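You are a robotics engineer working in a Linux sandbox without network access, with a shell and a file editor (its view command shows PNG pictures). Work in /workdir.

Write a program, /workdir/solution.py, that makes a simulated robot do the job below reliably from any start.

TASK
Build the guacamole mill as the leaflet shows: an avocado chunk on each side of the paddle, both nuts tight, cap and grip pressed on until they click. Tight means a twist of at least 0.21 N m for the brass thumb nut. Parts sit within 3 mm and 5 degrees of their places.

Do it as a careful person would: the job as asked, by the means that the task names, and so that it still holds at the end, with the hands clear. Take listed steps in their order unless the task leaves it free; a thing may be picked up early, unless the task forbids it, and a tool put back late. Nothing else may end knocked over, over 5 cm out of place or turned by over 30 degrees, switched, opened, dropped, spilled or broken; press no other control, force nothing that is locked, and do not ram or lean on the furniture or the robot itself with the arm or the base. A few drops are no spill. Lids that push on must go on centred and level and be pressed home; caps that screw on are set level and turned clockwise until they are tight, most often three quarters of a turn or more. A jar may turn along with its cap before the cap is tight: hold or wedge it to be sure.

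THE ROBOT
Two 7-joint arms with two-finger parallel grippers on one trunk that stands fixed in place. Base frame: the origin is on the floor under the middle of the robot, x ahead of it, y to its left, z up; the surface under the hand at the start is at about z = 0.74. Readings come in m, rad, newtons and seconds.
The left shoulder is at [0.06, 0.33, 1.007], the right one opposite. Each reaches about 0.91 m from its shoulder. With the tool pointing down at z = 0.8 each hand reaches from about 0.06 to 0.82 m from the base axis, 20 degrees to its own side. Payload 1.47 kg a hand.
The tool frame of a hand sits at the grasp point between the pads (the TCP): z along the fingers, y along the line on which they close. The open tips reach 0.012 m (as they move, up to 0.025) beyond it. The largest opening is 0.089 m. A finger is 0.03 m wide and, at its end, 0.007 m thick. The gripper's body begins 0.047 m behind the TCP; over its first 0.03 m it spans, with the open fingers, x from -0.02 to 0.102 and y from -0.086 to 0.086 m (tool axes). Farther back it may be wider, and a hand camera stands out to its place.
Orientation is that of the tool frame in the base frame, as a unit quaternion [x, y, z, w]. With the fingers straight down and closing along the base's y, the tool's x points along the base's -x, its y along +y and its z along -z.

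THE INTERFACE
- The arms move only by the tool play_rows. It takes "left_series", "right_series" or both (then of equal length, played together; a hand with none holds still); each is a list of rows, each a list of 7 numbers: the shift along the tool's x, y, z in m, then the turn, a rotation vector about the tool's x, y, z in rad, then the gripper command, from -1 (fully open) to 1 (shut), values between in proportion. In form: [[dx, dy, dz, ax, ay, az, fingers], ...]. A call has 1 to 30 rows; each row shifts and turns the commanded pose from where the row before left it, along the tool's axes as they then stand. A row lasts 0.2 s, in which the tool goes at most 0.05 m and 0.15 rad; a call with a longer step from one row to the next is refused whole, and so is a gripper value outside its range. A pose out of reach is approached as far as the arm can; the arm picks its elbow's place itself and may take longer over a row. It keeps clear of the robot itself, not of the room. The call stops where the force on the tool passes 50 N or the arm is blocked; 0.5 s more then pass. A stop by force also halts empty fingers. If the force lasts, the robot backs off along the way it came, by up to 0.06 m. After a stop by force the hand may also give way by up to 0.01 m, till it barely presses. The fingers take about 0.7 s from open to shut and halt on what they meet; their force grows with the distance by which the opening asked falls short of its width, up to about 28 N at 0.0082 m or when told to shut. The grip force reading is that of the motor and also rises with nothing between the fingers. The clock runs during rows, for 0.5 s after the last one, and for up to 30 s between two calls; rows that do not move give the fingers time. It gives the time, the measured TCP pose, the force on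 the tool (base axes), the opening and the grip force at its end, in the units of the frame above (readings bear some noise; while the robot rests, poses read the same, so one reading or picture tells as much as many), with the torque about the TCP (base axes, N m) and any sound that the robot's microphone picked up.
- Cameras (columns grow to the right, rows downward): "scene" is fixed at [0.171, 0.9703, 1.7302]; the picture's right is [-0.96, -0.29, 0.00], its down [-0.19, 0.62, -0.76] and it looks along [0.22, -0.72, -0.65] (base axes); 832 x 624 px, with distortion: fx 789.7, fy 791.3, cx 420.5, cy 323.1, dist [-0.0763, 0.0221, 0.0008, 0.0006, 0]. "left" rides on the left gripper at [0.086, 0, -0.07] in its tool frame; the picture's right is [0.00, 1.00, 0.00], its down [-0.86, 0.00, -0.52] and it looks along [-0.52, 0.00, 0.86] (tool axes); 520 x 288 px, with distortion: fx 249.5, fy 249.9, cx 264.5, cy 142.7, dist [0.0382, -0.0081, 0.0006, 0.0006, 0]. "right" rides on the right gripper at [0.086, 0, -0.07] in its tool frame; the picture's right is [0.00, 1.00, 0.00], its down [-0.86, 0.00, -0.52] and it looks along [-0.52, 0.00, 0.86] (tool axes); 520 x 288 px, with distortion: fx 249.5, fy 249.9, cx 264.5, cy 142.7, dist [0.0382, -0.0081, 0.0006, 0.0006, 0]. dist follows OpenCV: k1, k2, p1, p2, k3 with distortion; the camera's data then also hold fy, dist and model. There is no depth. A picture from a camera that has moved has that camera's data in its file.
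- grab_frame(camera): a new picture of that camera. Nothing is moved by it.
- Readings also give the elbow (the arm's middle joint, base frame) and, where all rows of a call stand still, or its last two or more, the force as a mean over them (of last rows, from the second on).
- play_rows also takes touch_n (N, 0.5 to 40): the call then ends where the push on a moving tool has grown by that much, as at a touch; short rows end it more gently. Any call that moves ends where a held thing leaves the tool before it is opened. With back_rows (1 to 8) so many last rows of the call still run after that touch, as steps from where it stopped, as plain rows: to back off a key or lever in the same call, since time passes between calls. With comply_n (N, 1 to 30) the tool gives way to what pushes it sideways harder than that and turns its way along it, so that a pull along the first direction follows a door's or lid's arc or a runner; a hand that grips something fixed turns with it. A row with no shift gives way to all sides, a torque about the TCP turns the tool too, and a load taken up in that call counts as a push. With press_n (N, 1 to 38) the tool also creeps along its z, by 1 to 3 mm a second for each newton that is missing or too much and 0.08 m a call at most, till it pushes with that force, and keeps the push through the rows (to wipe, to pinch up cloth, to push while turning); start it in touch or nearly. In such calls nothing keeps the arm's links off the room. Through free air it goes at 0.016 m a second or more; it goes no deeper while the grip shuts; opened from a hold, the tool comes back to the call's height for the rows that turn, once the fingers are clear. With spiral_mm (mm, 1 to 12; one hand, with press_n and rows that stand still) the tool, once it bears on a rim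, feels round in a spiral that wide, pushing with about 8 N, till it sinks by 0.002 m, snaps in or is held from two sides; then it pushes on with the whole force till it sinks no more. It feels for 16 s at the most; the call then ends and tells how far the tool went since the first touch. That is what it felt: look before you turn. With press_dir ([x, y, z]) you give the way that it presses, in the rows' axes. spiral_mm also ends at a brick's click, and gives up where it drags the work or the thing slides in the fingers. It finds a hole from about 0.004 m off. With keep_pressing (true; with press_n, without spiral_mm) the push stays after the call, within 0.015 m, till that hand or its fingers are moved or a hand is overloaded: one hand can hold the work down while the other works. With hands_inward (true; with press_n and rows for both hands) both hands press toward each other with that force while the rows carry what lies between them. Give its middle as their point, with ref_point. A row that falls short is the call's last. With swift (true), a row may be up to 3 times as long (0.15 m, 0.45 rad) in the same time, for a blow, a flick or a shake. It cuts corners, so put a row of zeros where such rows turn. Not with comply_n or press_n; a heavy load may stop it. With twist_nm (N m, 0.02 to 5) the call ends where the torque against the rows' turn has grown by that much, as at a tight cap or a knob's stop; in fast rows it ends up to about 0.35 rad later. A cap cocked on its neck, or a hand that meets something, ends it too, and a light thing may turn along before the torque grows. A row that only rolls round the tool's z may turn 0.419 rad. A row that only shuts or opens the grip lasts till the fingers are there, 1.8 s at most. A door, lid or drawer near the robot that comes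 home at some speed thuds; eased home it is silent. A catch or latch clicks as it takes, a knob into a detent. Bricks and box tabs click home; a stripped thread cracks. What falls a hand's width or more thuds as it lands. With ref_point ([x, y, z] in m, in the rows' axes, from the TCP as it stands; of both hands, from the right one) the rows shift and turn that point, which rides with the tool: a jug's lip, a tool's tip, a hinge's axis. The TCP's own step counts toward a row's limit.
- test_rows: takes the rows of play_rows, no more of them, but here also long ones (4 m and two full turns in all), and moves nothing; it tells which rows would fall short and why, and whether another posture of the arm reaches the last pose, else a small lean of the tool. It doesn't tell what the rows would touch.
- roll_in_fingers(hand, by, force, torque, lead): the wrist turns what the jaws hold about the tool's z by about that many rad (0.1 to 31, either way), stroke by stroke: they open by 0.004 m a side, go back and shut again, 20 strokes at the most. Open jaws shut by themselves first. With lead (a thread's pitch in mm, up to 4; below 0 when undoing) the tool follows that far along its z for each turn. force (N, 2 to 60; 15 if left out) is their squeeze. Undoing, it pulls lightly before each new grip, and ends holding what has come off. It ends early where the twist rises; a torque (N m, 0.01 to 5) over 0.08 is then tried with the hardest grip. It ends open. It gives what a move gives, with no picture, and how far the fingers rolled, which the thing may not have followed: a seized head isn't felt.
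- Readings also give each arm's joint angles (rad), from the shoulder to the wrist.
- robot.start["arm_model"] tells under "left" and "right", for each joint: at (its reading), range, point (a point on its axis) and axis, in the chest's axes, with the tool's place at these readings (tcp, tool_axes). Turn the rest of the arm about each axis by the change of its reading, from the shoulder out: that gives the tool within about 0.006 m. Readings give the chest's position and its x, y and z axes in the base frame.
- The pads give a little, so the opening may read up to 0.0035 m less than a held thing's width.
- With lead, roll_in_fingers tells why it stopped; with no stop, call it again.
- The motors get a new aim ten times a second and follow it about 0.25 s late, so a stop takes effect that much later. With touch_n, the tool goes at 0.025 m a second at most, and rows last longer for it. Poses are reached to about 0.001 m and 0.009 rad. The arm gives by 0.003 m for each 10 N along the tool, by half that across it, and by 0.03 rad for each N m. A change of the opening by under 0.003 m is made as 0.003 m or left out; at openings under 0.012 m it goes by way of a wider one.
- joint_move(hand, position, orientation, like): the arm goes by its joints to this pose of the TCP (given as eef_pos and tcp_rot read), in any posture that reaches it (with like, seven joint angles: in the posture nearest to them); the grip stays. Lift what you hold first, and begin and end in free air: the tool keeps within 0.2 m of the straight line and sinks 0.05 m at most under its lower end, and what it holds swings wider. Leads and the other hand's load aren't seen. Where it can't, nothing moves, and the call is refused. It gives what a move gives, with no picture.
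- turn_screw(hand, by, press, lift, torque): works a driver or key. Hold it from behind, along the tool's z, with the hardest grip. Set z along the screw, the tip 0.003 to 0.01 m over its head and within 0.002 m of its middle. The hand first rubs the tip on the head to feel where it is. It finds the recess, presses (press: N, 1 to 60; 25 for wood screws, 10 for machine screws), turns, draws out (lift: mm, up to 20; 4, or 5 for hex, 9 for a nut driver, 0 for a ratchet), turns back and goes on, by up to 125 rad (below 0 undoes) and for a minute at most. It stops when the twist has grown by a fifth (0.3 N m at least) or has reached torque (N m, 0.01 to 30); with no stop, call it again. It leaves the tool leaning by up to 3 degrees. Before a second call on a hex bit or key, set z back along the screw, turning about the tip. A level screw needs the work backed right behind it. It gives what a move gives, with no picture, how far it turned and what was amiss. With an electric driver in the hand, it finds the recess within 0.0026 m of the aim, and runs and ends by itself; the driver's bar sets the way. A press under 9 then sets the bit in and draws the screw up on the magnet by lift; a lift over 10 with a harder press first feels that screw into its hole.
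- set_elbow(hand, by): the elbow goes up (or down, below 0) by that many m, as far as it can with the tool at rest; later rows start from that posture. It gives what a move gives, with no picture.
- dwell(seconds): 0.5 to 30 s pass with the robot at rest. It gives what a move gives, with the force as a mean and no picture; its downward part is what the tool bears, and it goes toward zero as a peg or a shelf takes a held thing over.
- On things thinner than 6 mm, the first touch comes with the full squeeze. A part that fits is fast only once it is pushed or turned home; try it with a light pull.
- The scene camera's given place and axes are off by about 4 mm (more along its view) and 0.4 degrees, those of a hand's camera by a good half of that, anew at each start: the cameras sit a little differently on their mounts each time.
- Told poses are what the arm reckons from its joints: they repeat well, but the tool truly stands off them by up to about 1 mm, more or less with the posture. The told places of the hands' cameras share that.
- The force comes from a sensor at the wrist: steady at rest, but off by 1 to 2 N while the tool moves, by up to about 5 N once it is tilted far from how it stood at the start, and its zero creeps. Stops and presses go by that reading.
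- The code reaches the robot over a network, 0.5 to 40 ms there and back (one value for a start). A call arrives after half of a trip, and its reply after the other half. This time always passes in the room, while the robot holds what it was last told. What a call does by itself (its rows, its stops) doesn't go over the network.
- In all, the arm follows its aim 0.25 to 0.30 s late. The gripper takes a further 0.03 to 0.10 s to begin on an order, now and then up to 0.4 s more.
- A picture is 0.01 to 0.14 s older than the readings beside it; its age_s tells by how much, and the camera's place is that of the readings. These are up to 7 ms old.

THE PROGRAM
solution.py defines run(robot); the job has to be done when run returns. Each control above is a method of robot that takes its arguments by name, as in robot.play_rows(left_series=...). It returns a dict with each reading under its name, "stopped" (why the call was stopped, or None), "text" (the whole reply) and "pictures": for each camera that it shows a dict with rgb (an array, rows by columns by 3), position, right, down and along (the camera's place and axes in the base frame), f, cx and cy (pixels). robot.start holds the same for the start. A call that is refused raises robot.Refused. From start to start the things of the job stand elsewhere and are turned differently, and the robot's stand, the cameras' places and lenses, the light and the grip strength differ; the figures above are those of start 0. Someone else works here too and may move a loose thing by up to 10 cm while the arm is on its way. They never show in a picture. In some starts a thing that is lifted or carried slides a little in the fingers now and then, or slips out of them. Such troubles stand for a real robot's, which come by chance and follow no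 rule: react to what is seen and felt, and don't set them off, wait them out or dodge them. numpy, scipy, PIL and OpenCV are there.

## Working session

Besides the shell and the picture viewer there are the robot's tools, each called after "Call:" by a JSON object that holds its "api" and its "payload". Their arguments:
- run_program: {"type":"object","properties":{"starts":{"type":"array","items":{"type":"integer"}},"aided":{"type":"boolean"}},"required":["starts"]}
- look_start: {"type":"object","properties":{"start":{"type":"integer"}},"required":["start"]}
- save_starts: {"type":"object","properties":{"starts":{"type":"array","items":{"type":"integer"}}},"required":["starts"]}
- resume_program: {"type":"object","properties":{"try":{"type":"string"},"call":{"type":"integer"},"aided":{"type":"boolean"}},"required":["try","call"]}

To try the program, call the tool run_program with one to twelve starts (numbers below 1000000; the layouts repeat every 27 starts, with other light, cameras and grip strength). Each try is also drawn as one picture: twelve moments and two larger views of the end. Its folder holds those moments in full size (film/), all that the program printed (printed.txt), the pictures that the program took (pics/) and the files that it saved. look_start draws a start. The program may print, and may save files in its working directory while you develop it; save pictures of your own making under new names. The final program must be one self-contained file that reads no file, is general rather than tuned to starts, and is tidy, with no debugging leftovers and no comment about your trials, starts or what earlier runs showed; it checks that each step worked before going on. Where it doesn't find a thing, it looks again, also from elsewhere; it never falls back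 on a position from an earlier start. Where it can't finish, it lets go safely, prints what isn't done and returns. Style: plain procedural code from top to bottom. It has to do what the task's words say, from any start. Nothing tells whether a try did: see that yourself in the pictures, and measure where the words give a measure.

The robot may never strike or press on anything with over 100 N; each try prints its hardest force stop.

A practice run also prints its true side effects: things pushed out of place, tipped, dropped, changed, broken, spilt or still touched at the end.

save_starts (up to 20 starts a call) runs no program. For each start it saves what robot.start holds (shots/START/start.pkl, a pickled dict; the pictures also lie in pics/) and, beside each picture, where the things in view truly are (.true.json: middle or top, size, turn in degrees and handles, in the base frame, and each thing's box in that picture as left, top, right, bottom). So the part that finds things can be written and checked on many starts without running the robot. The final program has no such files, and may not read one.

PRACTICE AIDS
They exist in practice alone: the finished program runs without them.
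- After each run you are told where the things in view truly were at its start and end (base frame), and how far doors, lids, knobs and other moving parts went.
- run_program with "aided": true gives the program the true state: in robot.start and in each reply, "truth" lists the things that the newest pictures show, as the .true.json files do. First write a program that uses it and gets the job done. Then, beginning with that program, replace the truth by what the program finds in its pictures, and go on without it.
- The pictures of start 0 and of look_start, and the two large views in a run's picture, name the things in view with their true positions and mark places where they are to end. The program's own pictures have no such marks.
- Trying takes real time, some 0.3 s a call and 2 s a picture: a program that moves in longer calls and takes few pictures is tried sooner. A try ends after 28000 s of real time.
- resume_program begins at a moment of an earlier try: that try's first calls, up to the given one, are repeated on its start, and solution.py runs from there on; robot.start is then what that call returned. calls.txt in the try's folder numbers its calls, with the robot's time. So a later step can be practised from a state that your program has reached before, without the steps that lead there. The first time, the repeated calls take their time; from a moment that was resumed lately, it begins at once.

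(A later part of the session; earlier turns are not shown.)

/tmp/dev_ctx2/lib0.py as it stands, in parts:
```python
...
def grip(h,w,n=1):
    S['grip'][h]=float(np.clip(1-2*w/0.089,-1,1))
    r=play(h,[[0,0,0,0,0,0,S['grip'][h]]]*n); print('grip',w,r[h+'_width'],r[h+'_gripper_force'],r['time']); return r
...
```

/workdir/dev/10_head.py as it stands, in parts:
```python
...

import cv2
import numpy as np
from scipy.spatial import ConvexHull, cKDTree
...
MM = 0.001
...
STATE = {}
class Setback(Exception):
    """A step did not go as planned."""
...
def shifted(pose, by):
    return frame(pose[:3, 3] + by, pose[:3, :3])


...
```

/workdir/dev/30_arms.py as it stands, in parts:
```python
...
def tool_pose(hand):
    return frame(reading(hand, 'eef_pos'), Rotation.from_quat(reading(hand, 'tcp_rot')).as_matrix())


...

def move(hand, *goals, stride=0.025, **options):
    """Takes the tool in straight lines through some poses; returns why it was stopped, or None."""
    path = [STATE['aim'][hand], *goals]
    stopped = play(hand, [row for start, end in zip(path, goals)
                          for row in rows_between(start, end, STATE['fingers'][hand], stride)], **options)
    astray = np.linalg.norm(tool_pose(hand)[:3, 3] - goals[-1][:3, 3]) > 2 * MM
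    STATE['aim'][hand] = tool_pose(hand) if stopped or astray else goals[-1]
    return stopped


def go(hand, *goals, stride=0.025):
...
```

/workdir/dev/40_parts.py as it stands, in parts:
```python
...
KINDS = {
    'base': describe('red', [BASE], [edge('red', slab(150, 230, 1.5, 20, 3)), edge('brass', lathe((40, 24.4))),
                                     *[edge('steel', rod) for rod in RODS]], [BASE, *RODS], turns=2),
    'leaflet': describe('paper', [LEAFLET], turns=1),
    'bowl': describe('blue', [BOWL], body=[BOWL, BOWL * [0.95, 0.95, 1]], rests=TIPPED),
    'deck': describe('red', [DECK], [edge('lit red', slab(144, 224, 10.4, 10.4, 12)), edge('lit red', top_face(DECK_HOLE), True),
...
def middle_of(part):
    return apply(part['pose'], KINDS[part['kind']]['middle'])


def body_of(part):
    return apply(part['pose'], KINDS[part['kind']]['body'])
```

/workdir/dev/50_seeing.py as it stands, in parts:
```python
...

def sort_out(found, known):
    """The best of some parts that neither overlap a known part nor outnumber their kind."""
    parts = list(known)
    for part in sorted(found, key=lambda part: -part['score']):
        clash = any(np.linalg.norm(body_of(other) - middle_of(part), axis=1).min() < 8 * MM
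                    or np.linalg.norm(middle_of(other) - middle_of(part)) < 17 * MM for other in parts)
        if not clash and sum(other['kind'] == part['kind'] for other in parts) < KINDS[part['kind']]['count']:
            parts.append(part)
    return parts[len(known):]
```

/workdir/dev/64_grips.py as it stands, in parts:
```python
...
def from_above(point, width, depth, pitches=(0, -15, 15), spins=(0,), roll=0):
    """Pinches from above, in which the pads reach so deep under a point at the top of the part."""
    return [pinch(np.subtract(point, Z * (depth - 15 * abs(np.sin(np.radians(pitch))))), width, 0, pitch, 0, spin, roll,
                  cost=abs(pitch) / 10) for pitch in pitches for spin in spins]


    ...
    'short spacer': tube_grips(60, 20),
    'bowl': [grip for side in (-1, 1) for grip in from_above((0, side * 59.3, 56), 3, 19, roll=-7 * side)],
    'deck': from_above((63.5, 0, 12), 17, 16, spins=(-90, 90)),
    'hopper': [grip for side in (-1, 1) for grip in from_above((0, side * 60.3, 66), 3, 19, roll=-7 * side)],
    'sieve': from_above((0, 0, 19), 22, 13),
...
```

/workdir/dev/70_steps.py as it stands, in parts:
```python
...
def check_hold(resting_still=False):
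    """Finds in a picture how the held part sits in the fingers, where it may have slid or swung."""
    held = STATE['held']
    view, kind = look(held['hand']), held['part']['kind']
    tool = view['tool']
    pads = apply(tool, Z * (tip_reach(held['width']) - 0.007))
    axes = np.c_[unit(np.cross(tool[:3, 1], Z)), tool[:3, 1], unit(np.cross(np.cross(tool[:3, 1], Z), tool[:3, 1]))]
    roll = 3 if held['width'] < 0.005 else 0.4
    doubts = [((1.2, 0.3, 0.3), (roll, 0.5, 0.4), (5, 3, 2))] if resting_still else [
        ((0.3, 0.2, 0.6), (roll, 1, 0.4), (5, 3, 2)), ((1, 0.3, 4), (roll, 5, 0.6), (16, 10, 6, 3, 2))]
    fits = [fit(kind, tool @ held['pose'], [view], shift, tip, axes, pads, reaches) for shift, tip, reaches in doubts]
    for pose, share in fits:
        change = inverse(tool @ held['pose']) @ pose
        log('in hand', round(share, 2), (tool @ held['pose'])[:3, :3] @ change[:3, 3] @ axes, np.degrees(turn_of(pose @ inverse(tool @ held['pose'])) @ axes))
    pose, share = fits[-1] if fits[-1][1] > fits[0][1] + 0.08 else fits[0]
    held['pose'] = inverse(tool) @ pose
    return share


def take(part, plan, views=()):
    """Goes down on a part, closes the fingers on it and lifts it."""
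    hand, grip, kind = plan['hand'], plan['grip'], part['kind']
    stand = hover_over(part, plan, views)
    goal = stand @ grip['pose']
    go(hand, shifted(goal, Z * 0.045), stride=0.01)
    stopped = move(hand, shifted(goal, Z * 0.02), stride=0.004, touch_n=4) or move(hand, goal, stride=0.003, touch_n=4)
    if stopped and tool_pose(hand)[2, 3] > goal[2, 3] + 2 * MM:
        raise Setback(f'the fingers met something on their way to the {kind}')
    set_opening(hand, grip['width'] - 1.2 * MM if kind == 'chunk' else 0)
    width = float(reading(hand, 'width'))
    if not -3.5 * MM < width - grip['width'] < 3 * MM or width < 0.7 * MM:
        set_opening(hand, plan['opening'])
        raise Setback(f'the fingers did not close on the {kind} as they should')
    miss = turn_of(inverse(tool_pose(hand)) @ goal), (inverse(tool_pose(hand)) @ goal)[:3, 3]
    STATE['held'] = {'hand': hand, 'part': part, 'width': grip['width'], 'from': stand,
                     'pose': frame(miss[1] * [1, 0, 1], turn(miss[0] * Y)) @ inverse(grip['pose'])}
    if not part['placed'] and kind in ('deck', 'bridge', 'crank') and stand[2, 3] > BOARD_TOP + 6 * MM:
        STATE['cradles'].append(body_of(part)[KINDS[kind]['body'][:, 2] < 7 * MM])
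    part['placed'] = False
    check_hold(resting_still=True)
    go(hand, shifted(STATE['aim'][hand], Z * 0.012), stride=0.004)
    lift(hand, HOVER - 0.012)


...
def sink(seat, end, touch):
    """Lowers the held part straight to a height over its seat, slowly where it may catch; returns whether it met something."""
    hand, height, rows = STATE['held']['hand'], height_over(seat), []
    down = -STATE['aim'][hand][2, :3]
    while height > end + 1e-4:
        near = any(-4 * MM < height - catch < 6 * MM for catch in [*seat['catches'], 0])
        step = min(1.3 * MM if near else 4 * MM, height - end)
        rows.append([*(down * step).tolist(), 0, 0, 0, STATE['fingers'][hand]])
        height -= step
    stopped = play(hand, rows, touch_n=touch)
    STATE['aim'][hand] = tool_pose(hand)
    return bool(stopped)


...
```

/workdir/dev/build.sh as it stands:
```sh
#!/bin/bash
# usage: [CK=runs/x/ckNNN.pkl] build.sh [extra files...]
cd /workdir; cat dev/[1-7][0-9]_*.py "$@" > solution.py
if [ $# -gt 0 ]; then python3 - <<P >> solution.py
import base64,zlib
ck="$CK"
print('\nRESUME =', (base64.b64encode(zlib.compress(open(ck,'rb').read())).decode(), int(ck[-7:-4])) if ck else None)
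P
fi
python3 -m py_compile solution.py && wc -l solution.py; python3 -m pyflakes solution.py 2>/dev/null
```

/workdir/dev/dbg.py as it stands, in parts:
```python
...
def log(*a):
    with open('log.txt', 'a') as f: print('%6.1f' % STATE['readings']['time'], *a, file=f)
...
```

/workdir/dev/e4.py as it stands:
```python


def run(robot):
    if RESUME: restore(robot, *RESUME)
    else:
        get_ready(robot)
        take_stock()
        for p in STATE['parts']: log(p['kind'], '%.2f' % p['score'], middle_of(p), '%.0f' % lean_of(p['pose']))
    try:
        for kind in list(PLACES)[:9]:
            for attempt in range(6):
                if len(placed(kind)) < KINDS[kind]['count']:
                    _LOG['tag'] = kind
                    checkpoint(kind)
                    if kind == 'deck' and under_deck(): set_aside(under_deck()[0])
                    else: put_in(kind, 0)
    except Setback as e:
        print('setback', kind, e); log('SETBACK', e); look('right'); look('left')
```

```bash
cd /workdir; python3 - <<'E'
s=open('dev/50_seeing.py').read()
i=s.index('def sort_out')
s=s[:i]+'''def overlap(part, other):
    apart = np.linalg.norm(middle_of(other) - middle_of(part))
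    return apart < 0.017 or apart < 0.15 and min(np.linalg.norm(body_of(one) - middle_of(two), axis=1).min()
                                                 for one, two in ((part, other), (other, part))) < 0.008


def sort_out(found, known):
    """Of some sightings, the best set in which none overlaps another or a known part and no kind is too many."""
    found = sorted([part for part in found if not any(overlap(part, other) for other in known)], key=lambda part: -part['score'])
    kinds, clash = [part['kind'] for part in found], functools.cache(lambda a, b: overlap(found[a], found[b]))

    def greedy(order):
        taken = []
        for index in order:
            room = KINDS[kinds[index]]['count'] - sum(other['kind'] == kinds[index] for other in known)
            if sum(kinds[other] == kinds[index] for other in taken) < room and not any(clash(index, other) for other in taken):
                taken.append(index)
        return taken

    best = greedy(range(len(found)))
    for first in sorted(kinds.index(kind) for kind in set(kinds)):
        best = max(best, greedy([first, *best, *range(len(found))]), key=lambda taken: sum(found[k]['score'] - 0.3 for k in taken))
    return [found[index] for index in best]
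'''
open('dev/50_seeing.py','w').write(s)
s=open('dev/10_head.py').read()
s=s.replace("import cv2\n","import functools\n\nimport cv2\n")
open('dev/10_head.py','w').write(s)

s=open('dev/30_arms.py').read()
s=s.replace("""    STATE['aim'][hand] = tool_pose(hand)
    if stopped:
        raise Setback(f'the {hand} hand was {stopped}')
""","""    note_aim(hand, goal, stopped)
    if stopped:
        raise Setback(f'the {hand} hand was {stopped}')
""")
s=s.replace("""    astray = np.linalg.norm(tool_pose(hand)[:3, 3] - goals[-1][:3, 3]) > 2 * MM
    STATE['aim'][hand] = tool_pose(hand) if stopped or astray else goals[-1]
""","""    note_aim(hand, goals[-1], stopped)
""")
s=s.replace("def move(hand",'''def note_aim(hand, goal, stopped):
    """Keeps the commanded pose, from which the next rows count."""
    astray = np.linalg.norm(tool_pose(hand)[:3, 3] - goal[:3, 3]) > 3 * MM
    STATE['aim'][hand] = tool_pose(hand) if stopped or astray else goal


def move(hand''')
open('dev/30_arms.py','w').write(s)

s=open('dev/70_steps.py').read()
s=s.replace("""    down = -STATE['aim'][hand][2, :3]
""","""    down, goal = -STATE['aim'][hand][2, :3], shifted(STATE['aim'][hand], Z * (end - height))
""")
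s=s.replace("""    STATE['aim'][hand] = tool_pose(hand)
    return bool(stopped)""","""    note_aim(hand, goal, stopped)
    return bool(stopped)""")
s=s.replace("if not -3.5 * MM < width - grip['width'] < 3 * MM or width < 0.7 * MM:","if abs(width - grip['width']) > 4.5 * MM or width < 0.7 * MM:")
s=s.replace("roll = 3 if held['width'] < 0.005 else 0.4","roll = 4 if kind in ('bowl', 'hopper') else 0.4")
open('dev/70_steps.py','w').write(s)
s=open('dev/64_grips.py').read()
s=s.replace("from_above((0, side * 59.3, 56), 3, 19, roll=-7 * side)","from_above((0, side * 58, 56), 6, 15, roll=-15 * side)")
s=s.replace("from_above((0, side * 60.3, 66), 3, 19, roll=-7 * side)","from_above((0, side * 59.8, 66), 5, 17, roll=-7 * side)")
open('dev/64_grips.py','w').write(s)
E
cat > dev/lg.sh <<'E'
#!/bin/bash
# compact log: lg.sh run [from-pattern]
sed -n "/${2:-=====}/,\$p" /workdir/runs/$1/log.txt | grep -v '#[0-9]* join' | grep -v '#.* play .  \[.*[0-9]  $' | sed 's/array(//g; s/stopped in row/row/; s/ (right hand)//; s/ (left hand)//; s/{.stopped.*//; s/  */ /g' | cut -c1-${W:-170}
E
chmod +x dev/lg.sh; CK=runs/013_start6/ck105.pkl dev/build.sh dev/dbg.py dev/e4.py; sed -n 104,107p runs/013_start6/calls.txt
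```

```text
1521 solution.py
104 182.3 s play_rows
105 182.3 s grab_frame
106 184.1 s play_rows
107 186.1 s joint_move
```

Call:
{"api": "resume_program", "payload": {"try": "013_start6", "call": 105, "aided": true}}

```text
start 6: the program ran to its end; ended at 567 s after 271 calls; force stops 0; side effects: mill deck is still touched; picture: runs/014_start6/film.png
truly, at the start (base frame, m): mill base middle [0.459, -0.153, 0.852], turned -91.0 degrees; little blue bowl middle [0.481, -0.373, 0.78], turned -91.0 degrees; long spacer middle [0.578, -0.222, 0.777], turned -138.0 degrees; short spacer middle [0.38, -0.57, 0.782], turned 115.0 degrees; long spacer middle [0.511, -0.498, 0.789], turned 63.0 degrees; short spacer middle [0.323, -0.511, 0.782], turned -170.0 degrees; hopper deck middle [0.482, 0.137, 0.767], turned -91.0 degrees; steel hopper middle [0.305, 0.263, 0.785], turned 130.0 degrees; sieve disc middle [0.256, 0.058, 0.761], turned 97.0 degrees; mashing paddle middle [0.37, -0.497, 0.816], turned -91.0 degrees; peeled avocado chunk middle [0.363, -0.352, 0.766], turned -91.0 degrees; peeled avocado chunk middle [0.293, -0.351, 0.766], turned -91.0 degrees; bearing bridge middle [0.339, -0.151, 0.768], turned -91.0 degrees; black crank middle [0.275, -0.082, 0.777], turned -91.0 degrees; brass thumb nut middle [0.325, -0.44, 0.759], turned -111.0 degrees; brass thumb nut middle [0.444, -0.582, 0.759], turned -123.0 degrees
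truly, at the end (base frame, m): mill base middle [0.459, -0.153, 0.852], turned -91.0 degrees; little blue bowl middle [0.458, -0.152, 0.802], turned 12.0 degrees; short spacer middle [0.459, -0.061, 0.893], turned 166.0 degrees; long spacer middle [0.46, -0.062, 0.811], turned 106.0 degrees; short spacer middle [0.457, -0.245, 0.894], turned -111.0 degrees; hopper deck middle [0.459, -0.154, 0.856], turned -91.0 degrees; steel hopper middle [0.455, -0.153, 0.877], turned 114.0 degrees; sieve disc middle [0.457, -0.153, 0.857], turned 111.0 degrees; mashing paddle middle [0.447, -0.153, 0.914], turned -90.0 degrees; peeled avocado chunk middle [0.425, -0.153, 0.856], turned 91.0 degrees; peeled avocado chunk middle [0.482, -0.154, 0.869], turned -90.0 degrees; bearing bridge middle [0.339, -0.151, 0.768], turned -91.0 degrees; black crank middle [0.275, -0.082, 0.777], turned -91.0 degrees; brass thumb nut middle [0.325, -0.44, 0.759], turned -111.0 degrees; brass thumb nut middle [0.444, -0.582, 0.759], turned -123.0 degrees; brass shaft cap middle [0.612, -0.437, 0.749], turned 38.0 degrees
setback bridge the fingers met something on their way to the bridge
```

```bash
cd /workdir && ls dev && wc -l dev/*.py && W=220 dev/lg.sh 014_start6 | tail -150
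```

```text
10_head.py
20_camera.py
30_arms.py
40_parts.py
50_seeing.py
60_routes.py
62_survey.py
64_grips.py
66_seats.py
70_steps.py
bench.py
build.sh
dbg.py
e1.py
e2.py
e3.py
e4.py
fingers.py
geo.py
kin.py
lg.sh
lib0.py
lib1.py
mont.py
plantest.py
t1.py
t2.py
tool.py
    98 dev/10_head.py
   123 dev/20_camera.py
   144 dev/30_arms.py
   110 dev/40_parts.py
   288 dev/50_seeing.py
   142 dev/60_routes.py
   102 dev/62_survey.py
   104 dev/64_grips.py
   109 dev/66_seats.py
   250 dev/70_steps.py
    29 dev/bench.py
    31 dev/dbg.py
    15 dev/e1.py
    52 dev/e2.py
    16 dev/e3.py
    18 dev/e4.py
    80 dev/fingers.py
    16 dev/geo.py
    40 dev/kin.py
    43 dev/lib0.py
    27 dev/lib1.py
    11 dev/mont.py
    39 dev/plantest.py
    29 dev/t1.py
    21 dev/t2.py
   124 dev/tool.py
  2061 total
 309.8 #190 play l {'touch_n': 4} [0.2618 0.2179 0.8446] F [-0.3, -0.5, 0.1] T [0.07, -0.03, 0.01] w 0.0279 0.0 
 311.8 #191 play l {'touch_n': 4} [0.2622 0.2181 0.8251] F [-0.1, -0.3, 0.1] T [0.04, -0.01, 0.01] w 0.0279 0.1 
 312.7 #193 look left
 312.7 in hand 0.64 [ 0.0006 0.0016 -0.0009] [1.2532 0.149 0.087 ]
 320.1 #198 look left
 320.1 in hand 0.44 [ 0.0004 0.0044 -0.003 ] [ 3.8253 -0.4063 -0.0798]
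 320.1 in hand 0.43 [-0.0006 0.005 -0.0028] [ 4.1673 0.2688 -0.0666]
 323.6 #202 look left
 323.6 in hand 0.4 [-0.0007 0.0005 0.0001] [ 0.3623 0.529 -0.0557]
 323.6 in hand 0.4 [-0.0009 0.0008 0.0004] [ 0.484 0.6046 -0.031 ]
 326.4 over [-0.0005 0.0002 0.019 ] [ 0.0276 -0.0339 0.2702]
 329.6 #204 play l {'touch_n': 4} [ 0.4042 -0.1863 0.9203] F [-0.1, -0.1, -1.3] T [0.01, 0.05, 0.01] w 0.0044 26.2 
 329.6 height -0.0028 [-0.0008 -0.0004]
 335.4 #209 look left
 335.4 measure deck 0.84 [ 0.4602 -0.1541 0.8492] [-0.0004 -0.0007 0.0001] 179.0
 335.4 measure hopper 0.38 [ 0.457 -0.1539 0.8492] [-0.0024 0.0006 -0. ] -61.0
 335.4 ===== sieve checkpoint 209
 339.5 #211 look left
 339.5 close look sieve [(0.75, [0.2572, 0.0565, 0.7535]), 0)]
 339.5 plan left 2.76 0.044 tool lean 0
 345.9 #214 look left
 345.9 hover sieve 0.83 [-0.0002 -0.0001 0. ] 0
 348.8 #216 play l {'touch_n': 4} [0.2571 0.0568 0.8019] F [-0.4, -0.5, 0.1] T [0.07, -0.06, 0.0] w 0.044 0.0 
 350.8 #217 play l {'touch_n': 4} [0.2567 0.0561 0.7821] F [-0.5, -0.2, 0.3] T [0.04, -0.05, 0.0] w 0.044 0.0 
 351.7 #219 look left
 351.7 in hand 0.78 [-0. 0.0001 -0.0001] [ 0.301 -0.1099 -0.0155]
 359.6 #225 look left
 359.6 in hand 0.79 [ 0.0003 -0.0001 0.0008] [-0.0586 1.0407 -0.0071]
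 359.6 in hand 0.77 [ 0.0005 -0.0001 0.0006] [-0.0415 1.2077 0.0437]
 362.4 over [-0. 0.0002 0.0165] [-0.0114 -0.1601 0.1684]
 365.5 #227 play l {'touch_n': 4} [ 0.4578 -0.1537 0.8787] F [-0.4, -0.6, -1.0] T [0.08, -0.07, 0.01] w 0.0205 28.1 
 365.5 height -0.0028 [0.0007 0.0006]
 371.4 #232 look left
 371.4 measure deck 0.87 [ 0.4602 -0.1542 0.8493] [ 0. -0. 0.0001] 179.0
 371.4 measure sieve 0.22 [ 0.4584 -0.1538 0.8523] [ 0.0008 -0.0005 -0. ] -46.0
 371.4 ===== paddle checkpoint 232
 376.8 #235 look right
 376.8 close look paddle [(0.78, [ 0.3704, -0.4969, 0.7659]), 0)]
 376.8 plan right 0.47 0.032 tool lean 0
 380.6 #238 look right
 380.6 measure deck 0.88 [ 0.4597 -0.1531 0.8494] [-0.0004 0.0011 0. ] 179.2
 380.6 measure sieve 0.04 [ 0.4585 -0.1534 0.8523] [ 0.0014 -0.0012 -0. ] -45.8
 385.5 #243 look right
 385.5 hover paddle 0.91 [-0.0006 0.0002 0. ] 0
 388.5 #245 play r {'touch_n': 4} [ 0.3698 -0.4968 0.872 ] F [0.2, 0.0, 0.0] T [0.01, 0.03, 0.0] w 0.0319 0.0 
 390.5 #246 play r {'touch_n': 4} [ 0.3701 -0.497 0.8515] F [0.3, 0.1, -0.1] T [0.0, 0.04, 0.0] w 0.0319 0.1 
 391.6 #248 look right
 391.6 in hand 0.91 [-0.0002 -0. -0.0001] [ 0.0277 -0.028 -0.1805]
 399.0 #254 look right
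 399.0 in hand 0.83 [ 0.0001 0. -0.0001] [ 0.0328 -0.1431 -0.0068]
 399.0 in hand 0.8 [ 0.0006 0.0001 -0.0007] [ 0.0625 -0.9166 -0.0678]
 401.4 over [ 0. -0.0004 0.0232] [-0.0114 0.1837 0.1106]
 404.7 #256 play r {'touch_n': 4} [ 0.4574 -0.153 0.9525] F [0.3, 0.0, -0.8] T [0.0, 0.05, 0.0] w 0.0097 27.9 
 404.7 height -0.0028 [-0.0001 -0.0007]
 410.4 #262 look right
 410.4 measure deck 0.89 [ 0.4593 -0.153 0.8494] [-0.0004 0. 0. ] 179.2
 410.4 measure paddle 0.89 [ 0.4577 -0.1534 0.8554] [ 0.001 -0.0005 -0. ] 179.5
 410.4 ===== chunk checkpoint 262
 415.4 #265 look right
 415.4 close look chunk [(0.8, [ 0.3632, -0.3517, 0.7665]), 0), (0.76, [ 0.2928, -0.3508, 0.7663]), 0)]
 415.4 plan right 6.88 0.054000000000000006 tool lean 13
 421.2 #268 look right
 421.2 hover chunk 0.89 [ 0.0003 -0.0002 -0.0002] 0
 424.2 #270 play r {'touch_n': 4} [ 0.2904 -0.3515 0.8092] F [0.3, 0.0, 0.0] T [0.02, 0.05, 0.01] w 0.0539 0.0 
 426.1 #271 play r {'touch_n': 4} [ 0.29 -0.3513 0.7888] F [0.5, 0.1, 0.0] T [0.02, 0.07, 0.01] w 0.0539 0.0 
 427.1 #273 look right
 427.1 in hand 0.71 [-0.0003 0.0004 0. ] [ 0.2742 -0.093 -0.0945]
 434.9 #279 look right
 434.9 in hand 0.57 [ 0.0002 -0.0003 0. ] [-0.0432 -0.4617 0.1304]
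 434.9 in hand 0.59 [ 0.0011 -0.0004 -0.0002] [ 0.0221 -3.6273 0.2281]
 437.5 over [-0.0008 0.0002 0.0103] [ 0.1516 0.2303 -0.1926]
 438.9 #281 play r {'touch_n': 2.5} [ 0.4808 -0.1533 0.9024] F [0.3, 0.1, -0.2] T [0.02, 0.05, 0.0] w 0.0411 0.9 
 438.9 height 0.0009 [-0.0002 0.0004]
 445.1 #287 look right
 445.1 measure deck 0.9 [ 0.4594 -0.1532 0.8494] [ 0.0001 -0.0001 0. ] 179.2
 445.1 measure chunk 0.55 [ 0.4843 -0.154 0.8554] [-0.0003 -0.0006 -0. ] 1.0
 445.1 ===== chunk checkpoint 287
 449.1 #291 look right
 449.1 close look chunk [(0.84, [ 0.3633, -0.3518, 0.7665]), 0)]
 449.1 plan right 6.41 0.064 tool lean 13
 455.1 #295 look right
 455.1 hover chunk 0.88 [ 0. -0. 0.0001] 0
 458.0 #297 play r {'touch_n': 4} [ 0.3603 -0.3522 0.8085] F [0.2, -0.1, 0.0] T [0.03, 0.04, 0.0] w 0.0645 0.1 
 460.0 #298 play r {'touch_n': 4} [ 0.3601 -0.3522 0.7885] F [0.2, 0.0, 0.1] T [0.03, 0.03, -0.01] w 0.0645 0.1 
 461.2 #300 look right
 461.2 in hand 0.67 [-0.0012 0.0007 -0.0001] [ 0.4606 0.001 -0.2003]
 471.6 #306 look right
 471.6 in hand 0.7 [0.0001 0. 0.0004] [0.1202 0.0475 0.0808]
 471.6 in hand 0.72 [ 0.0029 -0.0005 -0.0007] [-0.0503 -7.3711 0.3377]
 474.0 over [-0. -0.0007 0.0108] [0.0373 0.1456 0.0892]
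 475.1 #308 play r {'touch_n': 2.5} [ 0.4358 -0.1541 0.9166] F [0.2, -0.1, -0.1] T [0.0, 0.04, 0.0] w 0.0407 2.2 row 3: TOUCH 
 475.1 height 0.0084 [ 0.0004 -0.0003]
 476.7 #309 play r {'touch_n': 2.5} [ 0.4351 -0.1541 0.9108] F [0.3, 0.1, -0.4] T [-0.02, 0.05, -0.01] w 0.0407 1.7 row 5: TOUCH 
 476.7 height 0.0026 [-0.0003 -0.0003]
 478.0 #310 play r {'touch_n': 2.5} [ 0.4355 -0.1538 0.9094] F [0.2, 0.0, 0.0] T [-0.01, 0.04, -0.01] w 0.0407 1.4 row 2: TOUCH 
 478.0 height 0.0012 [ 0.0001 -0. ]
 487.1 #317 look right
 487.1 measure deck 0.92 [ 0.4596 -0.1533 0.8494] [ 0.0002 -0.0002 -0. ] 179.2
 487.1 measure chunk 0.51 [ 0.4845 -0.1536 0.8554] [ 0. 0.0005 -0. ] 2.0
 487.1 measure chunk 0.38 [ 0.4268 -0.1522 0.8554] [-0.0043 0.0014 -0. ] -178.3
 487.1 ===== short spacer checkpoint 317
 491.1 #321 look right
 491.1 close look short spacer [(0.93, [ 0.3801, -0.5701, 0.7814]), 0), (0.91, [ 0.3228, -0.5117, 0.7813]), 0)]
 491.1 plan right 0.96 0.041999999999999996 tool lean 0
 496.0 #324 look right
 496.0 hover short spacer 0.95 [ 0. -0. -0.0001] 0
 499.0 #326 play r {'touch_n': 4} [ 0.3799 -0.5702 0.8356] F [0.2, 0.1, 0.1] T [0.0, 0.03, 0.0] w 0.042 0.0 
 500.9 #327 play r {'touch_n': 4} [ 0.3794 -0.5705 0.8151] F [0.4, -0.1, 0.0] T [0.03, 0.06, -0.01] w 0.042 0.1 
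 502.1 #329 look right
 502.1 in hand 0.77 [-0.0001 -0.0001 -0.0001] [ 0.0078 -0.3436 -0.0039]
 508.8 #334 look right
 508.8 in hand 0.98 [0. 0.0002 0.0001] [ 0.0298 -0.0535 0.005 ]
 508.8 in hand 0.98 [-0. 0.0002 0.0003] [ 0.0037 -0.2185 -0.0039]
 510.2 over [-0.0002 -0. 0.0367] [-0.0373 0.0404 -0.0762]
 514.0 #336 play r {'touch_n': 4} [ 0.4609 -0.0611 0.9854] F [0.2, 0.0, -0.1] T [0.0, 0.03, -0.01] w 0.0187 28.2 
 514.0 height 0.0001 [0. 0.0002]
 519.1 #341 look right
 519.1 measure deck 0.91 [ 0.4594 -0.1531 0.8494] [-0.0002 0.0002 0. ] 179.2
 519.1 measure short spacer 0.44 [ 0.4604 -0.0624 0.8614] [-0.0003 -0.0014 -0. ] 29.2
 519.1 ===== short spacer checkpoint 341
 523.3 #344 look right
 523.3 close look short spacer [(0.86, [ 0.3232, -0.5111, 0.782 ]), 0)]
 523.3 plan right 0.97 0.041999999999999996 tool lean 0
 529.0 #347 look right
 529.0 hover short spacer 0.98 [-0. -0.0002 -0.0002] 0
 531.9 #349 play r {'touch_n': 4} [ 0.3228 -0.5115 0.8362] F [0.4, 0.0, 0.2] T [0.01, 0.06, 0.0] w 0.0416 0.0 
 533.9 #350 play r {'touch_n': 4} [ 0.3232 -0.5114 0.8157] F [0.3, 0.1, 0.0] T [-0.01, 0.05, 0.0] w 0.0416 0.1 
 535.1 #352 look right
 535.1 in hand 0.92 [-0.0002 0.0002 -0.0001] [ 0.2261 -0.4181 0.003 ]
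 540.9 #357 look right
 540.9 in hand 0.84 [ 0.0004 -0.0001 -0. ] [-0.0775 -0.4284 0.0095]
 540.9 in hand 0.82 [ 0.0004 -0.0001 0.0001] [-0.0703 -0.4908 0.0263]
 542.3 over [-0.0008 0. 0.0369] [ 0.2021 -0.0177 -0.1236]
 546.1 #359 play r {'touch_n': 4} [ 0.4571 -0.2452 0.9851] F [0.2, 0.1, -0.2] T [-0.01, 0.04, 0.0] w 0.0191 27.5 
 546.1 height -0.0003 [-0.0002 0.0002]
 551.1 #364 look right
 551.1 measure deck 0.96 [ 0.4597 -0.153 0.8494] [ 0.0003 0.0001 -0. ] 179.2
 551.1 measure short spacer 0.43 [ 0.4606 -0.0623 0.8614] [-0.0001 -0. 0. ] 29.2
 551.1 measure short spacer 0.76 [ 0.4584 -0.2443 0.8614] [ 0.0001 0.0004 -0. ] -0.8
 551.1 ===== bridge checkpoint 364
 552.4 #366 look right
 552.4 close look bridge [(0.9, [ 0.339 , -0.1516, 0.7681]), 0)]
 557.0 #368 look right
 557.0 close look bridge [(0.89, [ 0.339 , -0.1515, 0.768 ]), 0)]
 564.5 #372 look right
 564.5 hover bridge 0.96 [-0.0001 -0. 0. ] 0
 566.7 #374 play r {'touch_n': 4} [ 0.3394 -0.0571 0.8316] F [-1.5, 1.2, 1.1] T [0.06, -0.02, 0.03] w 0.0519 0.1 row 3: TOUCH 
 566.7 SETBACK the fingers met something on their way to the bridge
 566.7 #375 look right
 566.7 #376 look left
```

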